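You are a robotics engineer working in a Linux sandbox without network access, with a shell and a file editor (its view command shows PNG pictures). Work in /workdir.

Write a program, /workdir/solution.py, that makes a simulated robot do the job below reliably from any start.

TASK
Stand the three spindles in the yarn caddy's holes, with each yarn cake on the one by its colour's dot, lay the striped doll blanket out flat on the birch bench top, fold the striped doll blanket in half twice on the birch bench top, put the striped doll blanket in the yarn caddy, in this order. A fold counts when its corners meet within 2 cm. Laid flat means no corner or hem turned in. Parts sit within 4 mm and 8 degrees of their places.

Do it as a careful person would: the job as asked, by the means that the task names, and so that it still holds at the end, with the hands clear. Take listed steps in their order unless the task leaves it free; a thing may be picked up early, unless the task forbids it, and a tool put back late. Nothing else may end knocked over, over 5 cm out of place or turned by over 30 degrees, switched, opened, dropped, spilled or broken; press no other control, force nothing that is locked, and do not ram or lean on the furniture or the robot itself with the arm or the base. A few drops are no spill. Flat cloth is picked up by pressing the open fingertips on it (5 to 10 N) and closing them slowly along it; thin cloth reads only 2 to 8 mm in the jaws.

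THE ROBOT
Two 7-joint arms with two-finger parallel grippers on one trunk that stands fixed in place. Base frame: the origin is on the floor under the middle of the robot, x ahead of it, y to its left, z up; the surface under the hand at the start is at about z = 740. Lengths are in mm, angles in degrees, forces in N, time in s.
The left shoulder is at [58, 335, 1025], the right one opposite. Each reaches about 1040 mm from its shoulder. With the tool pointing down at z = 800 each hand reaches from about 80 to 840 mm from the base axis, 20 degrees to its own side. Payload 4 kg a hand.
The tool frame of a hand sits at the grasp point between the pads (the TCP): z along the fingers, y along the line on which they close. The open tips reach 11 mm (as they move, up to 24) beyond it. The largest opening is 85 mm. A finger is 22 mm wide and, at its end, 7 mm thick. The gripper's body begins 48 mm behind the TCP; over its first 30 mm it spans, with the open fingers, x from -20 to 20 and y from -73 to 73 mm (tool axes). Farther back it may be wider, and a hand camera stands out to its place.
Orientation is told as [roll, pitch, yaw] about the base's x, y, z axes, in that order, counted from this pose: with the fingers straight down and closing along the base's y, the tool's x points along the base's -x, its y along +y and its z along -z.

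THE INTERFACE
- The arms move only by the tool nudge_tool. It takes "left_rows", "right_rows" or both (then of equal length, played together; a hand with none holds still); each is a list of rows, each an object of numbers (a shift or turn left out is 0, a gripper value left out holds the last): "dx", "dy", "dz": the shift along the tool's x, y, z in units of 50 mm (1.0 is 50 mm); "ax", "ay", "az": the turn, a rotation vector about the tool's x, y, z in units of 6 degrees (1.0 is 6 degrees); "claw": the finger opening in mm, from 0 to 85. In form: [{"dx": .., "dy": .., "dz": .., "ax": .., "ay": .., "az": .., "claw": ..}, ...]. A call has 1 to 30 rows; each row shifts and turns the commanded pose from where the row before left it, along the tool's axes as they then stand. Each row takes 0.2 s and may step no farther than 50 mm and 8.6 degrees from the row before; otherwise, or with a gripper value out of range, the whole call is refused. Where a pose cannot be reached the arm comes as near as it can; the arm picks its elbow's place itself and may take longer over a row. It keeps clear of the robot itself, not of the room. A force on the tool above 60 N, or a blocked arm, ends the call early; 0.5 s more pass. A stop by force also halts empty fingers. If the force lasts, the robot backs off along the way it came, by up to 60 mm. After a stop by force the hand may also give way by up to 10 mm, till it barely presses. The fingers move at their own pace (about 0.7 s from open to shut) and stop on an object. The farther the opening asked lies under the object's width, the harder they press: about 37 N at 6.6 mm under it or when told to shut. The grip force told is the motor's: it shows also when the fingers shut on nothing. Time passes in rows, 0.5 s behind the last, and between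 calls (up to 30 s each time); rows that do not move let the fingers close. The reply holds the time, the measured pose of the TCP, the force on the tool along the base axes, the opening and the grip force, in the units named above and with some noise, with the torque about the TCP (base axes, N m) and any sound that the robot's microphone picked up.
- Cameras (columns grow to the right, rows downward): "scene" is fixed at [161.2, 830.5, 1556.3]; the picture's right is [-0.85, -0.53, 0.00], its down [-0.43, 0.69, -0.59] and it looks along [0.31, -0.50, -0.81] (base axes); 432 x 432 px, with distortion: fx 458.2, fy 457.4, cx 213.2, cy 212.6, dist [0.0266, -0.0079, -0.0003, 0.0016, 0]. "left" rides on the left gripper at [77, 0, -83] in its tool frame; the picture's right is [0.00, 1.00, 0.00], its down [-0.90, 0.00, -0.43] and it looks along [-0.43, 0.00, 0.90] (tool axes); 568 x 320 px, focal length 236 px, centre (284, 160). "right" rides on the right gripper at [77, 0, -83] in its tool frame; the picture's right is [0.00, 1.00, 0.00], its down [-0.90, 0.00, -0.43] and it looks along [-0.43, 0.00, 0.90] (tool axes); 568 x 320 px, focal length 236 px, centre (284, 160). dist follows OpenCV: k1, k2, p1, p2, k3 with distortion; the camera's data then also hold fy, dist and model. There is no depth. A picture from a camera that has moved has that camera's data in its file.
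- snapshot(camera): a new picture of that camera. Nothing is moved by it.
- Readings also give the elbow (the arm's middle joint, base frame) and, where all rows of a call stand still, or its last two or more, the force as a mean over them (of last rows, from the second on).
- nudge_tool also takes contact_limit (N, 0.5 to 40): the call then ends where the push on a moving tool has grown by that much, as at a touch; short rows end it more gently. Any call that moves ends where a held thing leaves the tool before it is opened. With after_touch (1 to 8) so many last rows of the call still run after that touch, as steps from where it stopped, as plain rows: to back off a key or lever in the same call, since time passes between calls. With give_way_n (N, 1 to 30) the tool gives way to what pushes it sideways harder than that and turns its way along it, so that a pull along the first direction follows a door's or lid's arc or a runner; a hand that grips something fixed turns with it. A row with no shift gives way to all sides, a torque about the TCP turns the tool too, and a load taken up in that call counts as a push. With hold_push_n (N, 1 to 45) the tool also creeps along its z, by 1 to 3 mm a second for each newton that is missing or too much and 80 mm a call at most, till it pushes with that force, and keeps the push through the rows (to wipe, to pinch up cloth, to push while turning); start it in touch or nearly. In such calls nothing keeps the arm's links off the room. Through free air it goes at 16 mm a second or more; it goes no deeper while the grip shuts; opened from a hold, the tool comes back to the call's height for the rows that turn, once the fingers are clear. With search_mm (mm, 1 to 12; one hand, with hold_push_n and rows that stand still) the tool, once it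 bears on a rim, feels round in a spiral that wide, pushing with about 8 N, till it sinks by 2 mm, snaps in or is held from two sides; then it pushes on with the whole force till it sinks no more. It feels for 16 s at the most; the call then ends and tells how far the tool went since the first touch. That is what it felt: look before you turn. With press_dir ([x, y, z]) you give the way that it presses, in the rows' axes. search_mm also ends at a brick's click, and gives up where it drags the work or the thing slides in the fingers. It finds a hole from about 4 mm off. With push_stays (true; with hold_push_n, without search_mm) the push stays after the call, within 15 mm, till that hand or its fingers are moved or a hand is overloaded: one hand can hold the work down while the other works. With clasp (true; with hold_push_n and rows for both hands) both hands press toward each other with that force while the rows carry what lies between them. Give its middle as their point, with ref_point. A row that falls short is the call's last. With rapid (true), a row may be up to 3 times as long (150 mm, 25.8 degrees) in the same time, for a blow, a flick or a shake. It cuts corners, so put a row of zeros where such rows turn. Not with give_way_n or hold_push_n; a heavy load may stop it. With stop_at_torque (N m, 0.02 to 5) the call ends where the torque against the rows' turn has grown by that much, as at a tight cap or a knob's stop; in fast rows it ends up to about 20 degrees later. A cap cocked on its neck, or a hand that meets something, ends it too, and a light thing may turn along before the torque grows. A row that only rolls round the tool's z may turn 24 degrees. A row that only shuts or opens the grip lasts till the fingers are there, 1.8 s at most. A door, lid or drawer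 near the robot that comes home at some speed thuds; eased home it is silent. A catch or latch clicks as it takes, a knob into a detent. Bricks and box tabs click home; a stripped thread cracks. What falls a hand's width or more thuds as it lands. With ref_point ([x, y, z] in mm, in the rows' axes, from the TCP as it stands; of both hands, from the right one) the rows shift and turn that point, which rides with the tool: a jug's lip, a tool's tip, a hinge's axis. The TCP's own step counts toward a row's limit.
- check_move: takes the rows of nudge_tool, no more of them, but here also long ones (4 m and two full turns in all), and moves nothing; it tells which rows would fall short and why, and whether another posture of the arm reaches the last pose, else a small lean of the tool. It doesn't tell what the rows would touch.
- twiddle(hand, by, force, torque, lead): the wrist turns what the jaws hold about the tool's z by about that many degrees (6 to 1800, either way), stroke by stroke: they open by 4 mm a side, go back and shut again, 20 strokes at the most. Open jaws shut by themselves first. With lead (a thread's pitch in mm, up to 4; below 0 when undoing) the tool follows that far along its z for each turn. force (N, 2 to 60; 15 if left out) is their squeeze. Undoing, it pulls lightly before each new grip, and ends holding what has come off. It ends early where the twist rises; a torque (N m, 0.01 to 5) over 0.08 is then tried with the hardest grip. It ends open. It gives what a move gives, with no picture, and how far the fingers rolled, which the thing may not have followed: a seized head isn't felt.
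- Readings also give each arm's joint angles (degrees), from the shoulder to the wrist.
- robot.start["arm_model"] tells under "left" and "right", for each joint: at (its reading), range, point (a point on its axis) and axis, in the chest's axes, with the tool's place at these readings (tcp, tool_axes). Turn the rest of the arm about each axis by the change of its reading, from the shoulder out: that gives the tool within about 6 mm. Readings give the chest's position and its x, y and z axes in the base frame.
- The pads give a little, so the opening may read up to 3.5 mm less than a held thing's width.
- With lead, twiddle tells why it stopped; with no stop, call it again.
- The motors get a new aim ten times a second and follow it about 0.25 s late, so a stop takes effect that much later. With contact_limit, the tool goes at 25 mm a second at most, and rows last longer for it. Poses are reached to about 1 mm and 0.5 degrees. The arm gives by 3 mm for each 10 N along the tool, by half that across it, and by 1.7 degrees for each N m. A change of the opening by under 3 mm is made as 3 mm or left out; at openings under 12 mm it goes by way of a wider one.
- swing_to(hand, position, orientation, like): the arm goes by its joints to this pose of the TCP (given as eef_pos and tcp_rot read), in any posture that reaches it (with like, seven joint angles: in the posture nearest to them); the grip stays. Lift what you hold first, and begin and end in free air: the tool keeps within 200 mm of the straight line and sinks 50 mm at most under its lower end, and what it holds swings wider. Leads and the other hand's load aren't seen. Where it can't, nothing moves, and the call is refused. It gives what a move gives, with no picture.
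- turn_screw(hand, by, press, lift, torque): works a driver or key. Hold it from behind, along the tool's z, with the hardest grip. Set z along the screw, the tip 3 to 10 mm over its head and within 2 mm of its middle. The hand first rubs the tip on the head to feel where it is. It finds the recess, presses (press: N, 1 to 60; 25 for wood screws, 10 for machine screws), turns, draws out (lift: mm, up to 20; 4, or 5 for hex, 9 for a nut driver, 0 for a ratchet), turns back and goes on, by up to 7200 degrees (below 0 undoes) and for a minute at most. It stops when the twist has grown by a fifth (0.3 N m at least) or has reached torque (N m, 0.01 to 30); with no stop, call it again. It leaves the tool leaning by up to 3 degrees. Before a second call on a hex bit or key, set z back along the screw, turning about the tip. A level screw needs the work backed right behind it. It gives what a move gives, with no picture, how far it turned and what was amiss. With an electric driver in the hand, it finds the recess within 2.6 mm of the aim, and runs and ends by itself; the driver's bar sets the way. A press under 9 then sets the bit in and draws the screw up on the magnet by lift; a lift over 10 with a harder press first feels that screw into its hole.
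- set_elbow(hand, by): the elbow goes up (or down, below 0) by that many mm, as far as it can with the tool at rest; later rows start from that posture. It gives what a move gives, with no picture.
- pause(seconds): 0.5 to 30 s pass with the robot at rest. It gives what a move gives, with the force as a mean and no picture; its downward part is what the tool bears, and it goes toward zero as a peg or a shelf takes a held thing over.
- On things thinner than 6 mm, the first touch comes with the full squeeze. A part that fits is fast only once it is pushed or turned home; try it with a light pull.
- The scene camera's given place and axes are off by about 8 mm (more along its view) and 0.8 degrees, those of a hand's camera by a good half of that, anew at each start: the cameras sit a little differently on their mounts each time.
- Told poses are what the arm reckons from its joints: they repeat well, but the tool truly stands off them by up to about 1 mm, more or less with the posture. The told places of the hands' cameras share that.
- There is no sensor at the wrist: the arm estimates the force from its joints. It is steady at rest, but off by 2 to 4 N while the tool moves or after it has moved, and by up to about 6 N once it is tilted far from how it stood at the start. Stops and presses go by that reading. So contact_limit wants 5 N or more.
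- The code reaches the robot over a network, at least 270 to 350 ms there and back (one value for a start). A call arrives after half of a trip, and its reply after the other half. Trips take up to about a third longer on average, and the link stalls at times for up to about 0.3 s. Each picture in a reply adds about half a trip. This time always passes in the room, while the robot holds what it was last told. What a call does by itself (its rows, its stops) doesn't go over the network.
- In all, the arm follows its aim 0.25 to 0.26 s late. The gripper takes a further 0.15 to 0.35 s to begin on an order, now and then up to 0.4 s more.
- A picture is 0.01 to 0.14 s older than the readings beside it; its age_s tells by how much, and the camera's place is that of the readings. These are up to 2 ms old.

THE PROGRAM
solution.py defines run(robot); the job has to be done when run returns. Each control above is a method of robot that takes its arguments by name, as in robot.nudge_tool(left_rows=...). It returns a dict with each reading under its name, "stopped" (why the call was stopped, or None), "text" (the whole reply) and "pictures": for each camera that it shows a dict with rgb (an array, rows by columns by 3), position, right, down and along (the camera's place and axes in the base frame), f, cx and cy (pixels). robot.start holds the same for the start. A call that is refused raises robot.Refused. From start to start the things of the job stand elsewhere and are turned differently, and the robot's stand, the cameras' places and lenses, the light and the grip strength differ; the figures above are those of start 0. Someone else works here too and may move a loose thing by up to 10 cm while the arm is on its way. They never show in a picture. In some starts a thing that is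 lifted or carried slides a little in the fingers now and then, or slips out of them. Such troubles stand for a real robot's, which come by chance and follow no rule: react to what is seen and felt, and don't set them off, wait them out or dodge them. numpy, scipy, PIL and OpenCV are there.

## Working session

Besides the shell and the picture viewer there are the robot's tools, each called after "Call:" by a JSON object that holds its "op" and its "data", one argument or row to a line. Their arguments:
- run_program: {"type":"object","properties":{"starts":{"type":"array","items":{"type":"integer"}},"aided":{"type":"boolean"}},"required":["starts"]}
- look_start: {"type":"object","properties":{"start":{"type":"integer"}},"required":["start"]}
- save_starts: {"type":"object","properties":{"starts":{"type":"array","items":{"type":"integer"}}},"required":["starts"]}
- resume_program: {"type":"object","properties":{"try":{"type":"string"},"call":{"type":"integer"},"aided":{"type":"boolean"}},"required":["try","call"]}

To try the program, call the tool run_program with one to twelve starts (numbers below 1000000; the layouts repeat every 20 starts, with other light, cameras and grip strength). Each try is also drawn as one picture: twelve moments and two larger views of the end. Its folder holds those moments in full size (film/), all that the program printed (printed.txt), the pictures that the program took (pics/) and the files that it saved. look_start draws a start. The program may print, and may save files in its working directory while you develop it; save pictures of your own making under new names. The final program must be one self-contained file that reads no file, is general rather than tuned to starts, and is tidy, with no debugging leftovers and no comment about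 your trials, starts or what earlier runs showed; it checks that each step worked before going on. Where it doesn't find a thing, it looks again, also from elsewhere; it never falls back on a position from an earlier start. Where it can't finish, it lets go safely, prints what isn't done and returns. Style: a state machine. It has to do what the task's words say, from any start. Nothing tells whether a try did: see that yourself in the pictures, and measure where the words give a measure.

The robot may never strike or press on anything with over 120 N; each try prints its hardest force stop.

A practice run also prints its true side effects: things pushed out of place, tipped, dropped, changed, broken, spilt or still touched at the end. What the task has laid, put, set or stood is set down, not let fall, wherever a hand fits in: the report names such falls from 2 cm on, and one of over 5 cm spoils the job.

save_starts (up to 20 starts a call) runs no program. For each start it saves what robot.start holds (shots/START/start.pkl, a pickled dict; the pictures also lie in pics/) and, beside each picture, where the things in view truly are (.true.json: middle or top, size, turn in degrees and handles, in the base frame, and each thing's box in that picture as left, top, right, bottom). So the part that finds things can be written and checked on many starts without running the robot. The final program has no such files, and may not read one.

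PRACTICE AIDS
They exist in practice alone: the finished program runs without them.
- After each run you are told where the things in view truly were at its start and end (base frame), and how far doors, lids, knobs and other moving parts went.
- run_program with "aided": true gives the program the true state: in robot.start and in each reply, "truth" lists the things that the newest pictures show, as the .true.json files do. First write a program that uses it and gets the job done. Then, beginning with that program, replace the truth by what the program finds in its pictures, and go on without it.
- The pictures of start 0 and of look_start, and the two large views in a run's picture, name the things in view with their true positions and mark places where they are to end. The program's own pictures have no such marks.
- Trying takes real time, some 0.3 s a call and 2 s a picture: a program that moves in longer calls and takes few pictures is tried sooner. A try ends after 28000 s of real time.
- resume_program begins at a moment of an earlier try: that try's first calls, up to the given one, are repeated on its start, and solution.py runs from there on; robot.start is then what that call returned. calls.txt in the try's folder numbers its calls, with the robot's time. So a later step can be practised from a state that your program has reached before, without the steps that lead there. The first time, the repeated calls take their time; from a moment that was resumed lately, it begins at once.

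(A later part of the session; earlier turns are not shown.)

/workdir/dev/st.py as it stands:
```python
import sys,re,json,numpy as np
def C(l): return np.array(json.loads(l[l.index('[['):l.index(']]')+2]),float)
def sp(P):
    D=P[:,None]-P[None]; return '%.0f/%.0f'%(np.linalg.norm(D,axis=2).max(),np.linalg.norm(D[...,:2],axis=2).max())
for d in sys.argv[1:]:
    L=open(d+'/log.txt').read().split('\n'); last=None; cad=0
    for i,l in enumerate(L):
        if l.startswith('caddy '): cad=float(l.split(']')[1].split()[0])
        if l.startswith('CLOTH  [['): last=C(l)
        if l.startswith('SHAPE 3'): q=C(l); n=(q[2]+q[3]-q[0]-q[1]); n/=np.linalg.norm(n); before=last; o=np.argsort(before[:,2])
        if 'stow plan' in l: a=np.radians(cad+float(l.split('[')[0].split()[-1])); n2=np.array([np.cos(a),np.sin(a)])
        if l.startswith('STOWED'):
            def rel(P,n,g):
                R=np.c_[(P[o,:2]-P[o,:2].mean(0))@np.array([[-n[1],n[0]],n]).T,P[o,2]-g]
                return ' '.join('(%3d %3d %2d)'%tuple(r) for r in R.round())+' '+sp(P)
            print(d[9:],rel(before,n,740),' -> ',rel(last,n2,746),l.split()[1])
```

```bash
cd /workdir && ls runs | tail -8 && ls runs/05[123]* | head -50; for r in runs/051*/ runs/052*/ runs/053*/; do echo $r; python3 dev/st.py $r*/ 2>&1 | uniq | tail -14; done
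```

```text
055_start364
055_start365
055_start366
055_start367
055_start368
055_start371
055_start373
055_start377
runs/051_start280:
calls.txt
film
film.png
log.txt
pics
printed.txt
shots.pkl
solution.py

runs/051_start281:
calls.txt
film
film.png
log.txt
pics
printed.txt
shots.pkl
solution.py

runs/051_start282:
calls.txt
film
film.png
log.txt
pics
printed.txt
shots.pkl
solution.py

runs/051_start283:
calls.txt
film
film.png
log.txt
pics
printed.txt
shots.pkl
solution.py

runs/051_start284:
calls.txt
film
film.png
log.txt
pics
printed.txt
shots.pkl
solution.py

runs/051_start280/
Traceback (most recent call last):
  File "/workdir/dev/st.py", line 6, in <module>
    L=open(d+'/log.txt').read().split('\n'); last=None; cad=0
      ~~~~^^^^^^^^^^^^^^
FileNotFoundError: [Errno 2] No such file or directory: 'runs/051_start280/film//log.txt'
runs/051_start281/
Traceback (most recent call last):
  File "/workdir/dev/st.py", line 6, in <module>
    L=open(d+'/log.txt').read().split('\n'); last=None; cad=0
      ~~~~^^^^^^^^^^^^^^
FileNotFoundError: [Errno 2] No such file or directory: 'runs/051_start281/film//log.txt'
runs/051_start282/
Traceback (most recent call last):
  File "/workdir/dev/st.py", line 6, in <module>
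    L=open(d+'/log.txt').read().split('\n'); last=None; cad=0
      ~~~~^^^^^^^^^^^^^^
FileNotFoundError: [Errno 2] No such file or directory: 'runs/051_start282/film//log.txt'
runs/051_start283/
Traceback (most recent call last):
  File "/workdir/dev/st.py", line 6, in <module>
    L=open(d+'/log.txt').read().split('\n'); last=None; cad=0
      ~~~~^^^^^^^^^^^^^^
FileNotFoundError: [Errno 2] No such file or directory: 'runs/051_start283/film//log.txt'
runs/051_start284/
Traceback (most recent call last):
  File "/workdir/dev/st.py", line 6, in <module>
    L=open(d+'/log.txt').read().split('\n'); last=None; cad=0
      ~~~~^^^^^^^^^^^^^^
FileNotFoundError: [Errno 2] No such file or directory: 'runs/051_start284/film//log.txt'
runs/051_start285/
Traceback (most recent call last):
  File "/workdir/dev/st.py", line 6, in <module>
    L=open(d+'/log.txt').read().split('\n'); last=None; cad=0
      ~~~~^^^^^^^^^^^^^^
FileNotFoundError: [Errno 2] No such file or directory: 'runs/051_start285/film//log.txt'
runs/051_start286/
Traceback (most recent call last):
  File "/workdir/dev/st.py", line 6, in <module>
    L=open(d+'/log.txt').read().split('\n'); last=None; cad=0
      ~~~~^^^^^^^^^^^^^^
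FileNotFoundError: [Errno 2] No such file or directory: 'runs/051_start286/film//log.txt'
runs/051_start287/
Traceback (most recent call last):
  File "/workdir/dev/st.py", line 6, in <module>
    L=open(d+'/log.txt').read().split('\n'); last=None; cad=0
      ~~~~^^^^^^^^^^^^^^
FileNotFoundError: [Errno 2] No such file or directory: 'runs/051_start287/film//log.txt'
runs/051_start288/
Traceback (most recent call last):
  File "/workdir/dev/st.py", line 6, in <module>
    L=open(d+'/log.txt').read().split('\n'); last=None; cad=0
      ~~~~^^^^^^^^^^^^^^
FileNotFoundError: [Errno 2] No such file or directory: 'runs/051_start288/film//log.txt'
runs/051_start291/
Traceback (most recent call last):
  File "/workdir/dev/st.py", line 6, in <module>
    L=open(d+'/log.txt').read().split('\n'); last=None; cad=0
      ~~~~^^^^^^^^^^^^^^
FileNotFoundError: [Errno 2] No such file or directory: 'runs/051_start291/film//log.txt'
runs/051_start293/
Traceback (most recent call last):
  File "/workdir/dev/st.py", line 6, in <module>
    L=open(d+'/log.txt').read().split('\n'); last=None; cad=0
      ~~~~^^^^^^^^^^^^^^
FileNotFoundError: [Errno 2] No such file or directory: 'runs/051_start293/film//log.txt'
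runs/051_start297/
Traceback (most recent call last):
  File "/workdir/dev/st.py", line 6, in <module>
    L=open(d+'/log.txt').read().split('\n'); last=None; cad=0
      ~~~~^^^^^^^^^^^^^^
FileNotFoundError: [Errno 2] No such file or directory: 'runs/051_start297/film//log.txt'
runs/052_start300/
Traceback (most recent call last):
  File "/workdir/dev/st.py", line 6, in <module>
    L=open(d+'/log.txt').read().split('\n'); last=None; cad=0
      ~~~~^^^^^^^^^^^^^^
FileNotFoundError: [Errno 2] No such file or directory: 'runs/052_start300/film//log.txt'
runs/052_start302/
Traceback (most recent call last):
  File "/workdir/dev/st.py", line 6, in <module>
    L=open(d+'/log.txt').read().split('\n'); last=None; cad=0
      ~~~~^^^^^^^^^^^^^^
FileNotFoundError: [Errno 2] No such file or directory: 'runs/052_start302/film//log.txt'
runs/052_start305/
Traceback (most recent call last):
  File "/workdir/dev/st.py", line 6, in <module>
    L=open(d+'/log.txt').read().split('\n'); last=None; cad=0
      ~~~~^^^^^^^^^^^^^^
FileNotFoundError: [Errno 2] No such file or directory: 'runs/052_start305/film//log.txt'
runs/052_start308/
Traceback (most recent call last):
  File "/workdir/dev/st.py", line 6, in <module>
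    L=open(d+'/log.txt').read().split('\n'); last=None; cad=0
      ~~~~^^^^^^^^^^^^^^
FileNotFoundError: [Errno 2] No such file or directory: 'runs/052_start308/film//log.txt'
runs/052_start309/
Traceback (most recent call last):
  File "/workdir/dev/st.py", line 6, in <module>
    L=open(d+'/log.txt').read().split('\n'); last=None; cad=0
      ~~~~^^^^^^^^^^^^^^
FileNotFoundError: [Errno 2] No such file or directory: 'runs/052_start309/film//log.txt'
runs/052_start310/
Traceback (most recent call last):
  File "/workdir/dev/st.py", line 6, in <module>
    L=open(d+'/log.txt').read().split('\n'); last=None; cad=0
      ~~~~^^^^^^^^^^^^^^
FileNotFoundError: [Errno 2] No such file or directory: 'runs/052_start310/film//log.txt'
runs/052_start312/
Traceback (most recent call last):
  File "/workdir/dev/st.py", line 6, in <module>
    L=open(d+'/log.txt').read().split('\n'); last=None; cad=0
      ~~~~^^^^^^^^^^^^^^
FileNotFoundError: [Errno 2] No such file or directory: 'runs/052_start312/film//log.txt'
runs/052_start314/
Traceback (most recent call last):
  File "/workdir/dev/st.py", line 6, in <module>
    L=open(d+'/log.txt').read().split('\n'); last=None; cad=0
      ~~~~^^^^^^^^^^^^^^
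FileNotFoundError: [Errno 2] No such file or directory: 'runs/052_start314/film//log.txt'
runs/052_start315/
Traceback (most recent call last):
  File "/workdir/dev/st.py", line 6, in <module>
    L=open(d+'/log.txt').read().split('\n'); last=None; cad=0
      ~~~~^^^^^^^^^^^^^^
FileNotFoundError: [Errno 2] No such file or directory: 'runs/052_start315/film//log.txt'
runs/052_start316/
Traceback (most recent call last):
  File "/workdir/dev/st.py", line 6, in <module>
    L=open(d+'/log.txt').read().split('\n'); last=None; cad=0
      ~~~~^^^^^^^^^^^^^^
FileNotFoundError: [Errno 2] No such file or directory: 'runs/052_start316/film//log.txt'
runs/052_start318/
Traceback (most recent call last):
  File "/workdir/dev/st.py", line 6, in <module>
    L=open(d+'/log.txt').read().split('\n'); last=None; cad=0
      ~~~~^^^^^^^^^^^^^^
FileNotFoundError: [Errno 2] No such file or directory: 'runs/052_start318/film//log.txt'
runs/052_start319/
Traceback (most recent call last):
  File "/workdir/dev/st.py", line 6, in <module>
    L=open(d+'/log.txt').read().split('\n'); last=None; cad=0
      ~~~~^^^^^^^^^^^^^^
FileNotFoundError: [Errno 2] No such file or directory: 'runs/052_start319/film//log.txt'
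runs/053_start320/
Traceback (most recent call last):
  File "/workdir/dev/st.py", line 6, in <module>
    L=open(d+'/log.txt').read().split('\n'); last=None; cad=0
      ~~~~^^^^^^^^^^^^^^
FileNotFoundError: [Errno 2] No such file or directory: 'runs/053_start320/film//log.txt'
runs/053_start321/
Traceback (most recent call last):
  File "/workdir/dev/st.py", line 6, in <module>
    L=open(d+'/log.txt').read().split('\n'); last=None; cad=0
      ~~~~^^^^^^^^^^^^^^
FileNotFoundError: [Errno 2] No such file or directory: 'runs/053_start321/film//log.txt'
runs/053_start322/
Traceback (most recent call last):
  File "/workdir/dev/st.py", line 6, in <module>
    L=open(d+'/log.txt').read().split('\n'); last=None; cad=0
      ~~~~^^^^^^^^^^^^^^
FileNotFoundError: [Errno 2] No such file or directory: 'runs/053_start322/film//log.txt'
runs/053_start323/
Traceback (most recent call last):
  File "/workdir/dev/st.py", line 6, in <module>
    L=open(d+'/log.txt').read().split('\n'); last=None; cad=0
      ~~~~^^^^^^^^^^^^^^
FileNotFoundError: [Errno 2] No such file or directory: 'runs/053_start323/film//log.txt'
runs/053_start324/
Traceback (most recent call last):
  File "/workdir/dev/st.py", line 6, in <module>
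    L=open(d+'/log.txt').read().split('\n'); last=None; cad=0
      ~~~~^^^^^^^^^^^^^^
FileNotFoundError: [Errno 2] No such file or directory: 'runs/053_start324/film//log.txt'
runs/053_start325/
Traceback (most recent call last):
  File "/workdir/dev/st.py", line 6, in <module>
    L=open(d+'/log.txt').read().split('\n'); last=None; cad=0
      ~~~~^^^^^^^^^^^^^^
FileNotFoundError: [Errno 2] No such file or directory: 'runs/053_start325/film//log.txt'
runs/053_start326/
Traceback (most recent call last):
  File "/workdir/dev/st.py", line 6, in <module>
    L=open(d+'/log.txt').read().split('\n'); last=None; cad=0
      ~~~~^^^^^^^^^^^^^^
FileNotFoundError: [Errno 2] No such file or directory: 'runs/053_start326/film//log.txt'
runs/053_start327/
Traceback (most recent call last):
  File "/workdir/dev/st.py", line 6, in <module>
    L=open(d+'/log.txt').read().split('\n'); last=None; cad=0
      ~~~~^^^^^^^^^^^^^^
FileNotFoundError: [Errno 2] No such file or directory: 'runs/053_start327/film//log.txt'
runs/053_start328/
Traceback (most recent call last):
  File "/workdir/dev/st.py", line 6, in <module>
    L=open(d+'/log.txt').read().split('\n'); last=None; cad=0
      ~~~~^^^^^^^^^^^^^^
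FileNotFoundError: [Errno 2] No such file or directory: 'runs/053_start328/film//log.txt'
runs/053_start331/
Traceback (most recent call last):
  File "/workdir/dev/st.py", line 6, in <module>
    L=open(d+'/log.txt').read().split('\n'); last=None; cad=0
      ~~~~^^^^^^^^^^^^^^
FileNotFoundError: [Errno 2] No such file or directory: 'runs/053_start331/film//log.txt'
runs/053_start333/
Traceback (most recent call last):
  File "/workdir/dev/st.py", line 6, in <module>
    L=open(d+'/log.txt').read().split('\n'); last=None; cad=0
      ~~~~^^^^^^^^^^^^^^
FileNotFoundError: [Errno 2] No such file or directory: 'runs/053_start333/film//log.txt'
runs/053_start337/
Traceback (most recent call last):
  File "/workdir/dev/st.py", line 6, in <module>
    L=open(d+'/log.txt').read().split('\n'); last=None; cad=0
      ~~~~^^^^^^^^^^^^^^
FileNotFoundError: [Errno 2] No such file or directory: 'runs/053_start337/film//log.txt'
```

```bash
cd /workdir && cat dev/rl.py dev/lay.py dev/ed.py; ls dev; sed -n 296,352p tmp/src_052/f_blanket.py
```

```text
import sys,re,json,os,numpy as np
out=[]
for d in sys.argv[1:]:
    s=''; o=h='?'
    for l in open(d+'/log.txt'):
        if l.startswith('OPEN'): o=l.split()[1]
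        if l.startswith('HELD'): h=l.split()[1]
        m=re.match(r'REL (\S+) (\d) (\w+) (\[\[.*\]\]) (\d+) ([\d.]+)',l)
        if not m: continue
        kind,j,tag=m.group(1),int(m.group(2)),m.group(3); R=np.array(json.loads(m.group(4)))
        mid=R[1:3,:2].mean(0).round().astype(int); R[:,:2]-=mid
        f=lambda k:'(%d %d %d)'%tuple(R[k])
        if tag=='before' and j==0: s='%s %s D%s %s%s'%(kind,d[14:],m.group(5),f(0),f(3))
        if tag=='after': s+=' | o%s D%s %s%s'%(o,m.group(5),f(0),f(3))+(' @%d,%d'%tuple(mid) if j==0 else '')
    if s: out.append(s)
print('\n'.join(sorted(out)))
_LAY = np.array([[402.0, 552.0], [523.0, 506.0], [507.0, 618.0], [451.0, 430.0], [543.0, 541.0], [446.0, 404.0], [443.0, 621.0], [497.0, 607.0], [487.0, 428.0], [346.0, 404.0], [477.0, 448.0], [390.0, 425.0], [385.0, 526.0], [484.0, 517.0], [458.0, 474.0], [498.0, 452.0], [479.0, 493.0], [472.0, 537.0], [440.0, 425.0], [440.0, 475.0]])
def layout():
    c = [t for t in PX.start['truth'] if t['name'] == 'yarn caddy' and 'centre' in t][0]['centre']
    return int(np.linalg.norm(_LAY - c[:2], axis=1).argmin())
def corners(tag=''):
    t = truth('striped doll blanket')
    if not t:
        log('CLOTH', tag, 'unseen'); return None
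    t = t[0]; C = np.array(t['own_corners'])
    D = np.linalg.norm(C[:, None] - C[None], axis=2); D2 = np.linalg.norm(C[:, None, :2] - C[None, :, :2], axis=2)
    log('CLOTH', tag, C.astype(int).tolist(), 'open', t['lies_open'], 'top', t['top_z'], 'spread %.1f/%.1f' % (D.max(), D2.max()))
    return C
def variant():
    import os
    for k in range(100):
        try:
            os.rename('/workdir/tmp/q/%02d' % k, '/workdir/tmp/q/done%02d' % k)
        except OSError:
            continue
        text = open('/workdir/tmp/q/done%02d' % k).read(); log('VARIANT', text.strip()); print('VARIANT', text.strip()); exec(text, globals()); return
    print('no variant')
def resumed(robot, origin, angle, mount, offset, shape, place):
    body = Body(robot); eyes = Eyes(body); cw = CaddyWork(body, eyes); bw = BlanketWork(body, eyes, cw)
    cw.caddy = Caddy(origin, angle, ('pink', 'cream', 'blue')); cw.spindle_in = [True] * 3; cw.cake_on = [True] * 3
    eyes.mount['left'] = np.array(mount); eyes.offset = np.array(offset); bw.shape = shape; bw.place = np.array(place, float)
    return body, eyes, cw, bw
def stack(tag):
    C = corners(tag); C = C[np.argsort(C[:, 2])]; log('STACK', tag, (C[1:] - C[0]).astype(int).tolist())
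    D = C[:, None] - C[None]; print('STACK', tag, (C[1:] - C[0]).astype(int).tolist(), '%.0f/%.0f' % (np.linalg.norm(D, axis=2).max(), np.linalg.norm(D[..., :2], axis=2).max()))
def sub(f,a,b,n=1):
    f={'A':'src/a_core.py','B':'src/b_view.py','C':'src/c_parts.py','D':'src/d_caddy.py','E':'src/e_cloth.py','F':'src/f_blanket.py','G':'src/g_job.py'}.get(f,f)
    s=open(f).read(); assert s.count(a)>=1,(f,a); open(f,'w').write(s.replace(a,b) if n==0 else s.replace(a,b,n))
def cut(f,a,b,new):
    f={'A':'src/a_core.py','B':'src/b_view.py','C':'src/c_parts.py','D':'src/d_caddy.py','E':'src/e_cloth.py','F':'src/f_blanket.py','G':'src/g_job.py'}.get(f,f)
    s=open(f).read(); i=s.index(a); j=s.index(b,i) if b else len(s); open(f,'w').write(s[:i]+new+s[j:])
armdata.py
base0.py
base1.py
bl.py
brief.sh
cl.py
cv.py
e2.py
e3.py
e4.py
e5.py
e6.py
e7.py
ed.py
ex.sh
f1.py
f1b.py
f1c.py
f2.py
fc.py
fc2.py
final.sh
fs.py
fv.py
g1.py
g2.py
kin.py
kinds.py
last.sh
lastpic.py
lay.py
lg.sh
mk.sh
mk2.sh
mont.py
mont2.py
off.py
pics.py
pk.py
plan.py
plan2.py
plan3.py
plan4.py
plan5.py
plan6.py
q.sh
q3.py
r0.py
r1.py
r2.py
r3.py
r4.py
r5.py
r6.py
r7.py
r8.py
r9.py
rec.py
rep.sh
rl.py
seq.py
seqs.sh
sf.py
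sf2.py
sg.py
sg2.py
sh.py
sl.sh
sp.py
st.py
stack.py
sv.py
tmp1.py
tv.py
two.py

    # ---- stowing

    @staticmethod
    def packet_nip(corner, inward, side, tilt, ground):
        """The nip on the hems of the folded blanket, given the corner where they all meet."""
        edge = corner + NIP_FROM_CORNER * left_of(inward)
        return Nip('left', edge, -inward, side, 4, tilt, ground)

    def ways_to_stow(self, take):
        """Nips at which the blanket can be set down in the tray, each with its worth."""
        chain, caddy, points = self.body.chain['left'], self.caddy_work.caddy, self.caddy_work.obstacles()
        lift = take.along(LIFT_WAY)
        if not self.can_carry([take], {'left': lift}):
            return
        worth = min(chain.ease(take.pose(take.bite, 0)), 14) - abs(take.tilt) / 2
        for quarter, aside in itertools.product(range(4), (0, -25, 25)):
            inward = toward(caddy.angle + 90 * quarter)
            corner = caddy.point(0, TRAY_MIDDLE) - HEMS_BEFORE_MIDDLE * inward + (aside - PACKET_WIDTH / 2) * left_of(inward)
            put = self.packet_nip(corner, inward, take.side, take.tilt, TRAY_FLOOR)
            way = put.along(STOW_WAY)
            room = hand_clearance(way[-1], STOW_OPENING, points)
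            ease = min(map(chain.ease, (at_height(way[0], CARRY_HEIGHT), *way[::2]))) if room > 2 else 0
            if ease > 4:
                turn = abs(wrap(chain.twist(way[0])) - wrap(chain.twist(lift[-1])))
                yield worth + min(ease, 18) + min(room, 10) - turn / 20 - abs(aside) / 5, put

    def stow(self):
        """Take the folded blanket by its hems and lay it in the tray."""
        body = self.body
        self.caddy_work.locate()
        inward = unit(self.corners[1].sum(0) - self.corners[0].sum(0))
        corner = min(self.corners[0], key=lambda corner: corner @ left_of(inward))
        takes = [self.packet_nip(corner, inward, side, -side * tilt, BENCH) for side in (1, -1) for tilt in (0, 6, 11)]
        plans = [(worth, take, put) for take in takes for worth, put in self.ways_to_stow(take)]
        if not plans:
            return self.spread
        worth, take, put = max(plans, key=lambda plan: plan[0])
        log('   stow plan %.0f' % worth, take.side, take.tilt, round(wrap(bearing(-put.outward) - self.caddy_work.caddy.angle)), self.caddy_work.caddy.own(put.edge))  #DBG
        self.pinch([take])
        corners('pinched')  #DBG
        self.way_down = {'left': take.along(STOW_WAY)}
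        body.go('left', *take.along(LIFT_WAY), pace=25)
        way = put.along(STOW_WAY)
        body.travel('left', way[0], CARRY_HEIGHT, pace=25)
        self.eyes.look('left'); corners('carried')  #DBG
        if body.opening('left') < PACKET_THICKNESS - 4:
            raise Setback('the blanket has slipped')
        self.way_down = {'left': way[1:]}
        self.place = self.caddy_work.caddy.point(0, TRAY_MIDDLE)
        body.go('left', *way[1:], pace=25)
        self.way_down = {}
        body.grip(STOW_OPENING, 'left')
        body.go('left', *[np.r_[stop, 50] for stop in put.along(LEAVE_WAY)], pace=25)
        return self.survey
```

```bash
cd /workdir && for r in 051 052 053; do python3 dev/st.py runs/${r}_* 2>&1 | uniq | tail -14; done; for r in 051_start280 052_start300 053_start320; do grep -h '^FOLD_SHIFT\|^SECOND_FOLD_WAY\|^NIPS =\|^STOW_WAY\|end = nip.edge' runs/$r/solution.py; done
```

```text
start300 (  1   0  3) (  4  -2  8) ( -8  -1 10) (  3   4 19) 17/12  ->  (  3   0  3) (  5  -3  7) ( -9   0  6) (  1   3 18) 16/14 True
start302 (  2   2  3) ( -4   3  8) ( -5  -3 12) (  6  -2 18) 16/12  ->  (  4   3  3) ( -5  -1  5) ( -4  -2 10) (  5  -1 20) 18/10 True
start305 (  7  -5  3) ( -1  -3  7) ( -9   1 11) (  2   7 18) 20/17  ->  (  6   5  3) ( -1  -5  4) ( -9  -2  6) (  4   1 18) 18/16 True
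start308 (  3   0  3) ( -3   1  8) ( -6   0 13) (  5  -1 19) 16/11  ->  (  9   1  3) ( -5   2  6) ( -8  -1 11) (  3  -2 23) 21/17 True
start309 (  0  -5  3) ( -3   0 10) ( -5   4 14) (  7   0 18) 17/13  ->  ( 10   5  3) ( -7  -1  9) ( -8  -1 14) (  6  -4 26) 25/19 True
start310 (  3  -1  3) ( -1  -2  8) ( -8   2 13) (  6   1 20) 17/14  ->  ( 11  13  3) ( -5  -4  2) (-14  -3  6) (  8  -6 16) 29/29 True
start312 (  3  -4  3) ( -3  -1  8) ( -3   3 14) (  3   2 19) 17/9  ->  ( 11   0 33) (-12  -1 43) ( -9   2 50) ( 10  -1 61) 28/23 True
start314 (  5  -1  3) (  1   1  7) (-10   3 10) (  3  -3 18) 17/16  ->  ( 11   8  3) ( -4   0  7) (-11   1  9) (  4  -8 21) 25/24 True
start315 (  3  -2  3) ( -2  -1  8) ( -5   0 13) (  5   4 19) 17/12  ->  (  8   6  3) ( -3  -2  3) (-10  -1  5) (  6  -3 17) 20/20 True
start316 (  2  -1  3) ( -4   1  8) ( -3   1 13) (  5  -1 18) 15/9  ->  (  5   6  3) ( -8   4  4) ( -3  -1  9) (  6  -9 22) 26/18 True
start318 (  4  -2  3) (  2  -2  8) (-10   4 11) (  5   0 19) 18/16  ->  (  9   3  3) (  1  -2  4) (-11   3  3) (  1  -4 22) 24/20 True
start319 ( -1   7  3) ( -2  -4  7) ( -6  -3 12) (  9  -1 19) 21/15  ->  (  6   9  3) ( -5  -4  3) ( -9  -2  7) (  7  -3 20) 21/18 True
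FOLD_SHIFT = 6.0           # the inner layer needs less cloth round the second crease, so it is laid aside by this
NIPS = {1: (34, 42, 1, 0, 0), 2: (34, 42, -2.5, 5, 12), 4: (46, 56, -4, 16, 28)}
SECOND_FOLD_WAY = ((235, 46, 0), (196, 86, 8), (141, 106, 15), (87, 91, 17), (47, 56, 11), (31, 26, 0))
STOW_WAY = ((124, 165), (114, 119), (50, 45), (20, 26), (35, 4))
        end = nip.edge - (BLANKET_WIDTH - FOLD_SHIFT / 2) * leftward + 2 * inward
FOLD_SHIFT = 6.0           # the inner layer needs less cloth round the second crease, so it is laid aside by this
NIPS = {1: (34, 42, 1, 0, 0), 2: (34, 42, -2.5, 5, 12), 4: (46, 56, -4, 16, 28)}
SECOND_FOLD_WAY = ((235, 46, 0), (196, 86, 8), (141, 106, 15), (87, 91, 17), (48, 56, 11), (32, 26, 0))
STOW_WAY = ((124, 165), (114, 119), (50, 45), (20, 26), (35, 4))
        end = nip.edge - (BLANKET_WIDTH - FOLD_SHIFT / 2) * leftward + 2 * inward
FOLD_SHIFT = 7.5           # the inner layer needs less cloth round the second crease, so it is laid aside by this
NIPS = {1: (34, 42, 1, 0, 0), 2: (34, 42, -2.5, 5, 12), 4: (46, 56, -4, 16, 28)}
SECOND_FOLD_WAY = ((235, 46, 0), (196, 86, 8), (141, 106, 15), (87, 91, 17), (49, 56, 11), (34, 26, 0))
STOW_WAY = ((124, 165), (114, 119), (50, 45), (20, 26), (35, 4))
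        end = nip.edge - (BLANKET_WIDTH - FOLD_SHIFT / 2) * leftward + 5 * inward
```

```bash
cd /workdir && for r in $(ls runs | cut -c1-3 | sort -u | tail -16); do f=$(ls -d runs/${r}_* | head -1)/solution.py; echo "== $r $(ls -d runs/${r}_* | wc -l)"; awk '/^ROT, REPEATS|^BASE = |^KINDS = /{p=1} /^# ======== development/{p=0} p' $f | grep -v '^$' | cut -c1-220 | head -14; done
```

```text
== 040 1
== 041 1
== 042 1
== 043 1
== 044 1
== 045 1
== 046 12
== 047 12
== 048 12
== 049 8
== 050 12
ROT, REPEATS = 0, 4
BASE = dict(nip=64, bite=46, press=-1, lift=((51, 45, 0), (86, 105, 0), (155, 180, 0)), way=((124, 165, 0), (114, 119, 0), (50, 45, 0), (20, 26, 0), (35, 4, 0)),
            open=40, leave=((5, 29, 0), (5, 110, 0)), opens=(50, 50))
KINDS = dict(S0={},
             S1=dict(way=((124, 165, -15), (114, 119, -15), (50, 45, -15), (20, 26, -15), (35, 4, 0))),
             S2=dict(way=((124, 165, 0), (114, 119, 0), (60, 52, 0), (36, 32, 0), (42, 18, 0)), leave=((5, 36, 0), (5, 110, 0))),
             S3=dict(way=((124, 165, -22), (100, 119, -22), (40, 45, -22), (8, 24, -22), (18, 6, -17), (38, 4, 0))))
_once = BlanketWork.fold_once
def fold_once(self):
    C = corners('flat'); o = np.argsort(C[:, 0]); n, f = (p[np.argsort(C[p, 1])] for p in (o[:2], o[2:])); self.order = [n[0], f[0], f[1], n[1]]
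    return _once(self)
BlanketWork.fold_once = fold_once
def run(robot):
    body = Body(robot); eyes = Eyes(body); work = CaddyWork(body, eyes); bw = BlanketWork(body, eyes, work)
== 051 12
ROT, REPEATS = 0, 4
BASE = dict(nip=64, grip=(46, 56, -4, 16, 28), lift=((51, 45, 0), (86, 105, 0), (155, 180, 0)), way=((124, 165, 0), (114, 119, 0), (50, 45, 0), (20, 26, 0), (35, 4, 0)),
            open=40, leave=((5, 29, 0), (5, 110, 0)), opens=(50, 50))
KINDS = dict(P1={},
             P2=dict(grip=(46, 56, -2.5, 18, 28)),
             P3=dict(grip=(46, 56, -4, 19, 38)))
_once = BlanketWork.fold_once
def fold_once(self):
    C = corners('flat'); o = np.argsort(C[:, 0]); n, f = (p[np.argsort(C[p, 1])] for p in (o[:2], o[2:])); self.order = [n[0], f[0], f[1], n[1]]
    return _once(self)
BlanketWork.fold_once = fold_once
def run(robot):
    body = Body(robot); eyes = Eyes(body); work = CaddyWork(body, eyes); bw = BlanketWork(body, eyes, work)
    kind = list(KINDS)[(STARTS.index(layout()) + ROT) % len(KINDS)]; K = dict(BASE, **KINDS[kind]); log('KIND', kind); NIPS[4] = K['grip']
== 052 12
== 053 12
ROT, REPEATS = 0, 4
BASE = dict(dir='hem', rev=None, nip=64, grip=(46, 56, -4, 16, 28), lift=((51, 45, 0), (86, 105, 0), (155, 180, 0)), way=((124, 165, 0), (114, 119, 0), (50, 45, 0), (20, 26, 0), (35, 4, 0)),
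            open=40, leave=((5, 29, 0), (5, 110, 0)), opens=(50, 50))
KINDS = dict(SIDE=dict(dir='side', nip=66, lift=((51, 45, 0), (80, 95, 0), (130, 160, 0)), way=((100, 140, 0), (92, 95, 0), (44, 40, 0), (20, 26, 0), (35, 4, 0))),
             DIAG=dict(dir='diag', nip=4, lift=((51, 45, 0), (105, 135, 0), (200, 235, 0)), way=((175, 220, 0), (162, 168, 0), (70, 65, 0), (20, 26, 0), (35, 4, 0))),
             REV=dict(way=((124, 165, 0), (114, 119, 0), (50, 45, 0), (20, 26, 0), (35, 2, 0)),
                      rev=[(35, 0, 16), (35, -1, 22), (35, -1, 28), (35, -1, 34), (35, -1, 40), (35, -1, 46), (35, -1, 52), (35, -1, 58), (35, -1, 58), (35, -1, 58), (30, 25, 58), (30, 110, 58)]))
_once = BlanketWork.fold_once
def fold_once(self):
    C = corners('flat'); o = np.argsort(C[:, 0]); n, f = (p[np.argsort(C[p, 1])] for p in (o[:2], o[2:])); self.order = [n[0], f[0], f[1], n[1]]
    return _once(self)
BlanketWork.fold_once = fold_once
def run(robot):
    body = Body(robot); eyes = Eyes(body); work = CaddyWork(body, eyes); bw = BlanketWork(body, eyes, work)
== 054 12
== 055 12
ROT, REPEATS, STEP = 0, 5, 0
BASE = dict(lat=3, angle=42, grip=(58, 64, -4, 16, 28), end=((-26, 26), (-11, 4)), open=40, leave=((9, 29), (9, 110)), opens=50)
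KINDS = dict(B58={},
             B66=dict(grip=(66, 72, -4, 16, 28)),
             B60F=dict(grip=(60, 64, -4, 12, 18)))
_once = BlanketWork.fold_once
def fold_once(self):
    C = corners('flat'); o = np.argsort(C[:, 0]); n, f = (p[np.argsort(C[p, 1])] for p in (o[:2], o[2:])); self.order = [n[0], f[0], f[1], n[1]]
    return _once(self)
BlanketWork.fold_once = fold_once
def run(robot):
    body = Body(robot); eyes = Eyes(body); work = CaddyWork(body, eyes); bw = BlanketWork(body, eyes, work)
    first = STARTS.index(layout()) + ROT
    body.park('right'); work.find()
```

```bash
cd /workdir && python3 dev/rl.py runs/050_* | cut -c1-200; python3 dev/rl.py runs/051_* | cut -c1-200; grep -h '^REL' runs/050_start*/log.txt | head -12; sed -n '/^def run(robot):/,$p' runs/050_start*/solution.py | sed -n '/^ROT, REPEATS/,/^# ======== dev/p' | head -70
```

```text
S0 260 D18 (3 -2 3)(13 -6 18) | o? D22 (4 2 3)(16 -12 11) @2,11 | o? D22 (13 -1 3)(16 -14 8) | o? D27 (7 0 3)(16 -19 3) | o? D55 (4 41 3)(20 -12 3)
S0 268 D11 (5 -2 3)(11 0 19) | o? D11 (5 6 3)(10 -1 18) @-6,1 | o? D16 (1 15 3)(11 1 15) | o? D19 (4 15 3)(12 -2 14) | o? D28 (13 23 2)(12 -4 12)
S1 265 D13 (3 -3 3)(12 -1 20) | o? D19 (16 -5 3)(14 -1 34) @-2,-20 | o? D32 (29 -5 3)(17 1 42) | o? D39 (36 -4 3)(14 1 35)
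S1 271 D13 (4 -5 3)(10 -3 20) | o? D30 (24 -14 10)(12 -9 27) @2,-1 | o? D32 (30 -5 8)(12 -7 31)
S2 266 D19 (11 -1 3)(3 -4 18) | o? D25 (17 8 3)(4 -8 27) @9,-3 | o? D21 (2 5 3)(7 -11 12) | o? D22 (5 4 3)(10 -11 12) | o? D23 (2 1 3)(10 -12 11)
S3 263 D9 (3 -5 3)(8 -1 18) | o? D12 (8 3 3)(9 -5 18) @-2,6 | o? D14 (8 7 3)(9 -7 15) | o? D25 (6 10 3)(14 -13 9) | o? D52 (1 37 3)(19 -12 4)
S3 277 D13 (2 -2 3)(13 0 19) | o? D15 (1 8 9)(13 -1 26) @-1,-5 | o? D12 (7 0 5)(11 2 22) | o? D16 (3 10 3)(12 -2 17) | o? D26 (-1 18 3)(14 -4 12)
P1 280 D16 (10 0 3)(4 -6 17) | o? D18 (12 3 3)(2 -8 20) @6,10 | o? D19 (13 0 3)(3 -11 13) | o? D21 (15 0 3)(5 -12 12) | o? D20 (14 4 2)(6 -14 11)
P1 283 D13 (7 -5 3)(9 -2 18) | o? D20 (12 -2 3)(13 -12 15) @0,10 | o? D21 (13 5 3)(14 -13 12) | o? D22 (17 4 3)(16 -13 10) | o? D21 (19 3 3)(13 -14 10)
P1 286 D13 (8 -3 3)(8 -3 18) | o? D19 (5 -1 3)(6 -13 19) @-2,17 | o? D19 (4 6 3)(10 -12 12) | o? D19 (2 5 3)(10 -11 10) | o? D22 (0 6 3)(12 -11 9)
P1 291 D15 (3 -3 3)(11 -4 19) | o? D19 (4 3 3)(12 -12 12) @1,11 | o? D20 (16 0 3)(14 -11 10) | o? D25 (23 -1 5)(15 -11 22) | o? D30 (27 -6 5)(11 -11 17)
P2 281 D12 (7 -1 3)(7 -3 18) | o? D16 (6 4 3)(7 -10 15) @0,4 | o? D19 (5 4 3)(10 -14 13) | o? D21 (4 8 3)(9 -13 12) | o? D17 (14 -3 3)(7 -12 17)
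P2 284 D8 (7 -2 3)(4 2 19) | o? D13 (12 0 3)(4 -2 18) @-4,6 | o? D14 (11 9 2)(6 1 17) | o? D15 (6 14 2)(5 0 14) | o? D17 (8 14 2)(7 -1 14)
P2 287 D16 (5 -4 3)(12 -4 18) | o? D19 (17 -2 3)(12 -8 30) @-1,8 | o? D21 (17 -7 15)(14 -8 25) | o? D30 (22 -13 3)(13 -9 20) | o? D25 (17 -11 3)(12 -9 19)
P3 282 D8 (7 -2 3)(6 3 19) | o? D13 (9 5 3)(5 -2 17) @0,-6 | o? D13 (8 9 3)(6 -3 15) | o? D16 (8 13 3)(8 -3 14) | o? D17 (7 13 3)(5 -3 14)
P3 285 D12 (7 -8 3)(9 -1 18) | o? D14 (11 -2 3)(9 -10 13) @3,8 | o? D22 (21 -2 8)(10 -14 21) | o? D24 (23 -7 8)(11 -11 25) | o? D30 (27 -7 15)(12 -12 16)
P3 288 D14 (7 -5 3)(8 -2 18) | o? D19 (12 1 3)(10 -13 13) @4,14 | o? D21 (16 2 3)(13 -14 11) | o? D21 (13 5 3)(13 -13 11) | o? D23 (15 6 3)(14 -15 10)
P3 297 D16 (2 4 3)(14 -2 20) | o? D16 (11 9 5)(10 -1 35) @0,1 | o? D18 (14 7 3)(12 -3 29) | o? D19 (16 4 3)(13 -4 25) | o? D20 (17 4 3)(12 -6 22)
REL S0 0 before [[7, 4, 3], [7, 3, 9], [2, 10, 13], [17, 0, 18]] 18 85.2
REL S0 0 pinched [[23, 5, 3], [14, 11, 26], [11, 14, 33], [24, 23, 49]] 18 11.5
REL S0 0 low [[20, -17, 22], [9, -11, 47], [5, -8, 50], [21, -6, 70]] 17 10.5
REL S0 0 down [[19, -1, 3], [13, -2, 26], [10, 0, 31], [26, 7, 54]] 17 10.5
REL S0 0 after [[6, 13, 3], [5, 10, 8], [0, 12, 12], [18, -1, 11]] 22 85.2
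REL S0 1 before [[7, 14, 3], [6, 11, 8], [1, 13, 12], [20, 0, 11]] 22 85.2
REL S0 1 pinched [[23, 14, 3], [16, 10, 8], [8, 12, 20], [30, 12, 36]] 22 10.5
REL S0 1 low [[28, -12, 6], [20, -16, 15], [5, -11, 39], [29, -14, 57]] 24 9.5
REL S0 1 down [[25, 1, 3], [17, 0, 7], [13, 0, 11], [30, 0, 37]] 17 9.5
REL S0 1 after [[11, 19, 3], [0, 19, 7], [-4, 20, 12], [14, 6, 8]] 22 84.8
REL S0 2 before [[14, 15, 3], [3, 13, 7], [-1, 14, 12], [17, 2, 8]] 22 84.8
REL S0 2 pinched [[18, 15, 3], [14, 13, 7], [12, 13, 13], [32, 13, 10]] 20 12.0
ROT, REPEATS = 0, 4
BASE = dict(nip=64, bite=46, press=-1, lift=((51, 45, 0), (86, 105, 0), (155, 180, 0)), way=((124, 165, 0), (114, 119, 0), (50, 45, 0), (20, 26, 0), (35, 4, 0)),
            open=40, leave=((5, 29, 0), (5, 110, 0)), opens=(50, 50))
KINDS = dict(S0={},
             S1=dict(way=((124, 165, -15), (114, 119, -15), (50, 45, -15), (20, 26, -15), (35, 4, 0))),
             S2=dict(way=((124, 165, 0), (114, 119, 0), (60, 52, 0), (36, 32, 0), (42, 18, 0)), leave=((5, 36, 0), (5, 110, 0))),
             S3=dict(way=((124, 165, -22), (100, 119, -22), (40, 45, -22), (8, 24, -22), (18, 6, -17), (38, 4, 0))))

_once = BlanketWork.fold_once
def fold_once(self):
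    C = corners('flat'); o = np.argsort(C[:, 0]); n, f = (p[np.argsort(C[p, 1])] for p in (o[:2], o[2:])); self.order = [n[0], f[0], f[1], n[1]]
    return _once(self)
BlanketWork.fold_once = fold_once
def run(robot):
    body = Body(robot); eyes = Eyes(body); work = CaddyWork(body, eyes); bw = BlanketWork(body, eyes, work)
    kind = list(KINDS)[(STARTS.index(layout()) + ROT) % len(KINDS)]; K = dict(BASE, **KINDS[kind]); log('KIND', kind)
    body.park('right'); work.find()
    state = bw.survey; n = 0
    while state != bw.stow and n < 22:
        log('STATE', state.__name__); n += 1
        try: state = state()
        except Setback as e:
            log('SETBACK', e); state = bw.let_go
    if state != bw.stow: return
    order = bw.order; c = bw.corners
    for j in range(REPEATS):
        inward = unit(c[1].sum(0) - c[0].sum(0)); corner = min(c[0], key=lambda corner: corner @ left_of(inward)); lat = left_of(inward)
        def rel(tag, look=True):
            if look: eyes.look('left')
            C = corners(tag)
            if C is None: return 0
            R = np.c_[(C[order, :2] - corner) @ np.array([lat, inward]).T, C[order, 2] - 740]
            D2 = np.linalg.norm(R[:, None, :2] - R[None, :, :2], axis=2).max()
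            log('REL', kind, j, tag, R.round().astype(int).tolist(), '%.0f' % D2, body.opening('left')); return D2
        if rel('before', False) > 32: break
        try:
            take = max((Nip('left', corner + K['nip'] * lat, -inward, 1, K['bite'], PACKET_THICKNESS, -t) for t in (0, 6, 11)), key=lambda t: min(body.chain['left'].ease(t.pose(t.bite, 0)), 14) - abs(t.tilt) / 2)
            take.press = K['press']
            def along(way): return [shifted(take.pose(a, b, take.thickness), at(l * lat, 0)) for a, b, l in way]
            bw.shape = CRUMPLED; bw.pinch([take]); rel('pinched')
            body.go('left', *along(K['lift']), pace=25)
            way = along(K['way'])
            body.go('left', at_height(way[0], 980), way[0], pace=25)
            body.go('left', *way[1:-1], pace=25); rel('low')
            body.go('left', way[-1], pace=25); rel('down'); bw.way_down = {}
            if K['open']: body.grip(K['open'], 'left')
            body.go('left', *[np.r_[stop, o] for stop, o in zip(along(K['leave']), K['opens'])], pace=25)
        except Setback as e:
            log('SETBACK', e); bw.let_go()
        bw.stripes = bw.look(bw.place); bw.stripes.rough = None; bw.stripes.corners(QUARTERED); rel('after', False)
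        c = bw.stripes.rough
        if c is None: break
        bw.place = c.mean((0, 1))


# ======== development only
ROT, REPEATS = 0, 4
BASE = dict(nip=64, bite=46, press=-1, lift=((51, 45, 0), (86, 105, 0), (155, 180, 0)), way=((124, 165, 0), (114, 119, 0), (50, 45, 0), (20, 26, 0), (35, 4, 0)),
            open=40, leave=((5, 29, 0), (5, 110, 0)), opens=(50, 50))
KINDS = dict(S0={},
             S1=dict(way=((124, 165, -15), (114, 119, -15), (50, 45, -15), (20, 26, -15), (35, 4, 0))),
             S2=dict(way=((124, 165, 0), (114, 119, 0), (60, 52, 0), (36, 32, 0), (42, 18, 0)), leave=((5, 36, 0), (5, 110, 0))),
             S3=dict(way=((124, 165, -22), (100, 119, -22), (40, 45, -22), (8, 24, -22), (18, 6, -17), (38, 4, 0))))

_once = BlanketWork.fold_once
def fold_once(self):
    C = corners('flat'); o = np.argsort(C[:, 0]); n, f = (p[np.argsort(C[p, 1])] for p in (o[:2], o[2:])); self.order = [n[0], f[0], f[1], n[1]]
    return _once(self)
BlanketWork.fold_once = fold_once
def run(robot):
```

```bash
cd /workdir && for d in runs/055_*; do echo $d $(grep -m1 -B3 '^REL' $d/log.txt | grep -o '#[0-9]* snap' | tail -1) $(grep -m1 -B12 '^REL' $d/log.txt | grep -o ' t[0-9]*/[0-9]*' | tail -1) $(grep -o ' t[0-9]*/[0-9]*' $d/log.txt | tail -1) $(grep -c '^REL.*after' $d/log.txt) $(grep -m1 '^REL' $d/log.txt | cut -d' ' -f5-); done; ls -la --time-style=full-iso runs/055_*/log.txt | awk '{print $7}' | tr '\n' ' '; cat dev/q.sh; cat dev/r5.py | head -40; tail -5 runs/055_start364/calls.txt
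```

```text
runs/055_start360 t288/713 0
runs/055_start361 t141/363 t174/485 1 [[15, 1, 3], [11, 0, 8], [-1, 9, 10], [15, 1, 17]] 17 85.2
runs/055_start362 t214/556 t376/1154 5 [[6, 1, 3], [2, 1, 8], [-1, 3, 13], [12, -1, 19]] 14 85.0
runs/055_start363 t188/468 t283/826 3 [[5, 0, 3], [-1, 1, 8], [-2, 1, 13], [9, 2, 18]] 11 84.8
runs/055_start364 t182/437 t214/544 1 [[5, 7, 3], [2, 3, 8], [0, 2, 13], [15, 0, 18]] 15 85.3
runs/055_start365 t139/329 t296/915 5 [[6, 0, 3], [0, 4, 8], [-1, 3, 13], [13, 1, 19]] 14 85.1
runs/055_start366 t142/350 t174/454 1 [[10, 13, 3], [3, 1, 8], [2, 5, 13], [12, 6, 19]] 13 85.3
runs/055_start367 t183/461 t350/1072 5 [[5, 1, 3], [-1, 0, 8], [-1, -1, 13], [4, 4, 19]] 7 85.2
runs/055_start368 t183/473 t215/578 1 [[8, -3, 3], [4, 3, 8], [0, 4, 14], [13, 2, 19]] 13 84.8
runs/055_start371 t184/462 t281/847 3 [[6, -3, 3], [3, 2, 8], [-2, 3, 13], [11, 1, 18]] 13 85.1
runs/055_start373 t140/333 t311/942 5 [[12, 1, 3], [8, 1, 8], [0, 4, 12], [14, 0, 18]] 15 85.2
runs/055_start377 t189/443 t356/1006 5 [[11, 1, 3], [5, 0, 8], [-1, 6, 10], [12, 0, 18]] 14 85.3
21:22:50.456356409 21:18:19.864368561 21:29:30.684338435 21:24:02.452353176 21:20:02.572363949 21:26:12.320347344 21:17:48.940369950 21:28:09.092342100 21:19:53.504364356 21:25:09.572350162 21:26:41.932346014 21:27:48.335556013 #!/bin/bash
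mkdir -p /workdir/tmp/q; rm -f /workdir/tmp/q/*; k=0; for v in "$@"; do echo "$v" > /workdir/tmp/q/$(printf %02d $k); k=$((k+1)); done; chmod -R a+rwx /workdir/tmp/q
STARTS = [0, 1, 2, 3, 4, 5, 6, 7, 8, 11, 13, 17]
FOLDS = [(0.5, 0), (0.5, 22), (0.36, 0)]
STOWS = [(64, 46), (48, 46), (48, 38), (34, 44)]
SWEEP = 0
_fold = BlanketWork.fold
def fold(self, nips, ends, way, flick):
    if len(nips) == 2: return _fold(self, nips, ends, way, flick)
    nip, end = nips[0], ends[0]; back_dir = unit(nip.edge - end); inward = -left_of(back_dir)
    if inward @ (self.corners[1, 0] - self.corners[0, 0]) < 0: inward = -inward
    ways = [nip.carrying(at(end + back * back_dir - SWEEP * s * inward, BENCH + h), nip.heading, t) for (back, h, t), s in zip(way, (0, .3, .7, 1, .7, 0))]
    if not self.can_carry(nips, {'left': ways}): return False
    self.eyes.look('left'); C0 = corners('pre'); o = np.argsort(C0[:, :2] @ back_dir); r = o[:2][np.argsort(C0[o[:2], 2])]; l = o[2:][np.argsort(-C0[o[2:], 2])]; self.order = order = np.r_[r, l]
    def tr(tag):
        self.eyes.look('left'); C = corners(tag)
        if C is not None: log('TR', tag, np.c_[(C[order, :2] - C0[order[0], :2]) @ np.array([back_dir, inward]).T, C[order, 2] - 740].round().astype(int).tolist())
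    self.pinch(nips); self.way_down = {'left': [ways[2], ways[0], nip.pose(27, 21)]}
    self.body.go('left', *ways[:4], pace=25); tr('91')
    self.body.go('left', ways[4], pace=25); tr('56')
    self.body.go('left', ways[5], pace=25); tr('26')
    self.release(60, np.zeros(2))
    return True
BlanketWork.fold = fold
def run(robot):
    global PACKET_BITE, NIP_FROM_CORNER, SECOND_NIP, SWEEP
    body = Body(robot); eyes = Eyes(body); work = CaddyWork(body, eyes); bw = BlanketWork(body, eyes, work)
    k = STARTS.index(layout())
    SECOND_NIP, SWEEP = FOLDS[k % len(FOLDS)]; NIP_FROM_CORNER, PACKET_BITE = STOWS[k % len(STOWS)]
    kind = '%d/%d' % (NIP_FROM_CORNER, PACKET_BITE); log('KIND', SECOND_NIP, SWEEP, kind)
    body.park('right'); work.find()
    state = bw.survey; n = 0
    while state != bw.stow and n < 22:
        log('STATE', state.__name__); n += 1
        try: state = state()
        except Setback as e:
            log('SETBACK', e); state = bw.let_go
    if state != bw.stow: return
    order = bw.order; c = bw.corners
    for j in range(2):
        inward = unit(c[1].sum(0) - c[0].sum(0)); corner = min(c[0], key=lambda corner: corner @ left_of(inward))
        def rel(tag):
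74 206.0 s nudge_tool
75 208.5 s nudge_tool
76 210.8 s nudge_tool
77 214.2 s nudge_tool
78 214.6 s snapshot
```

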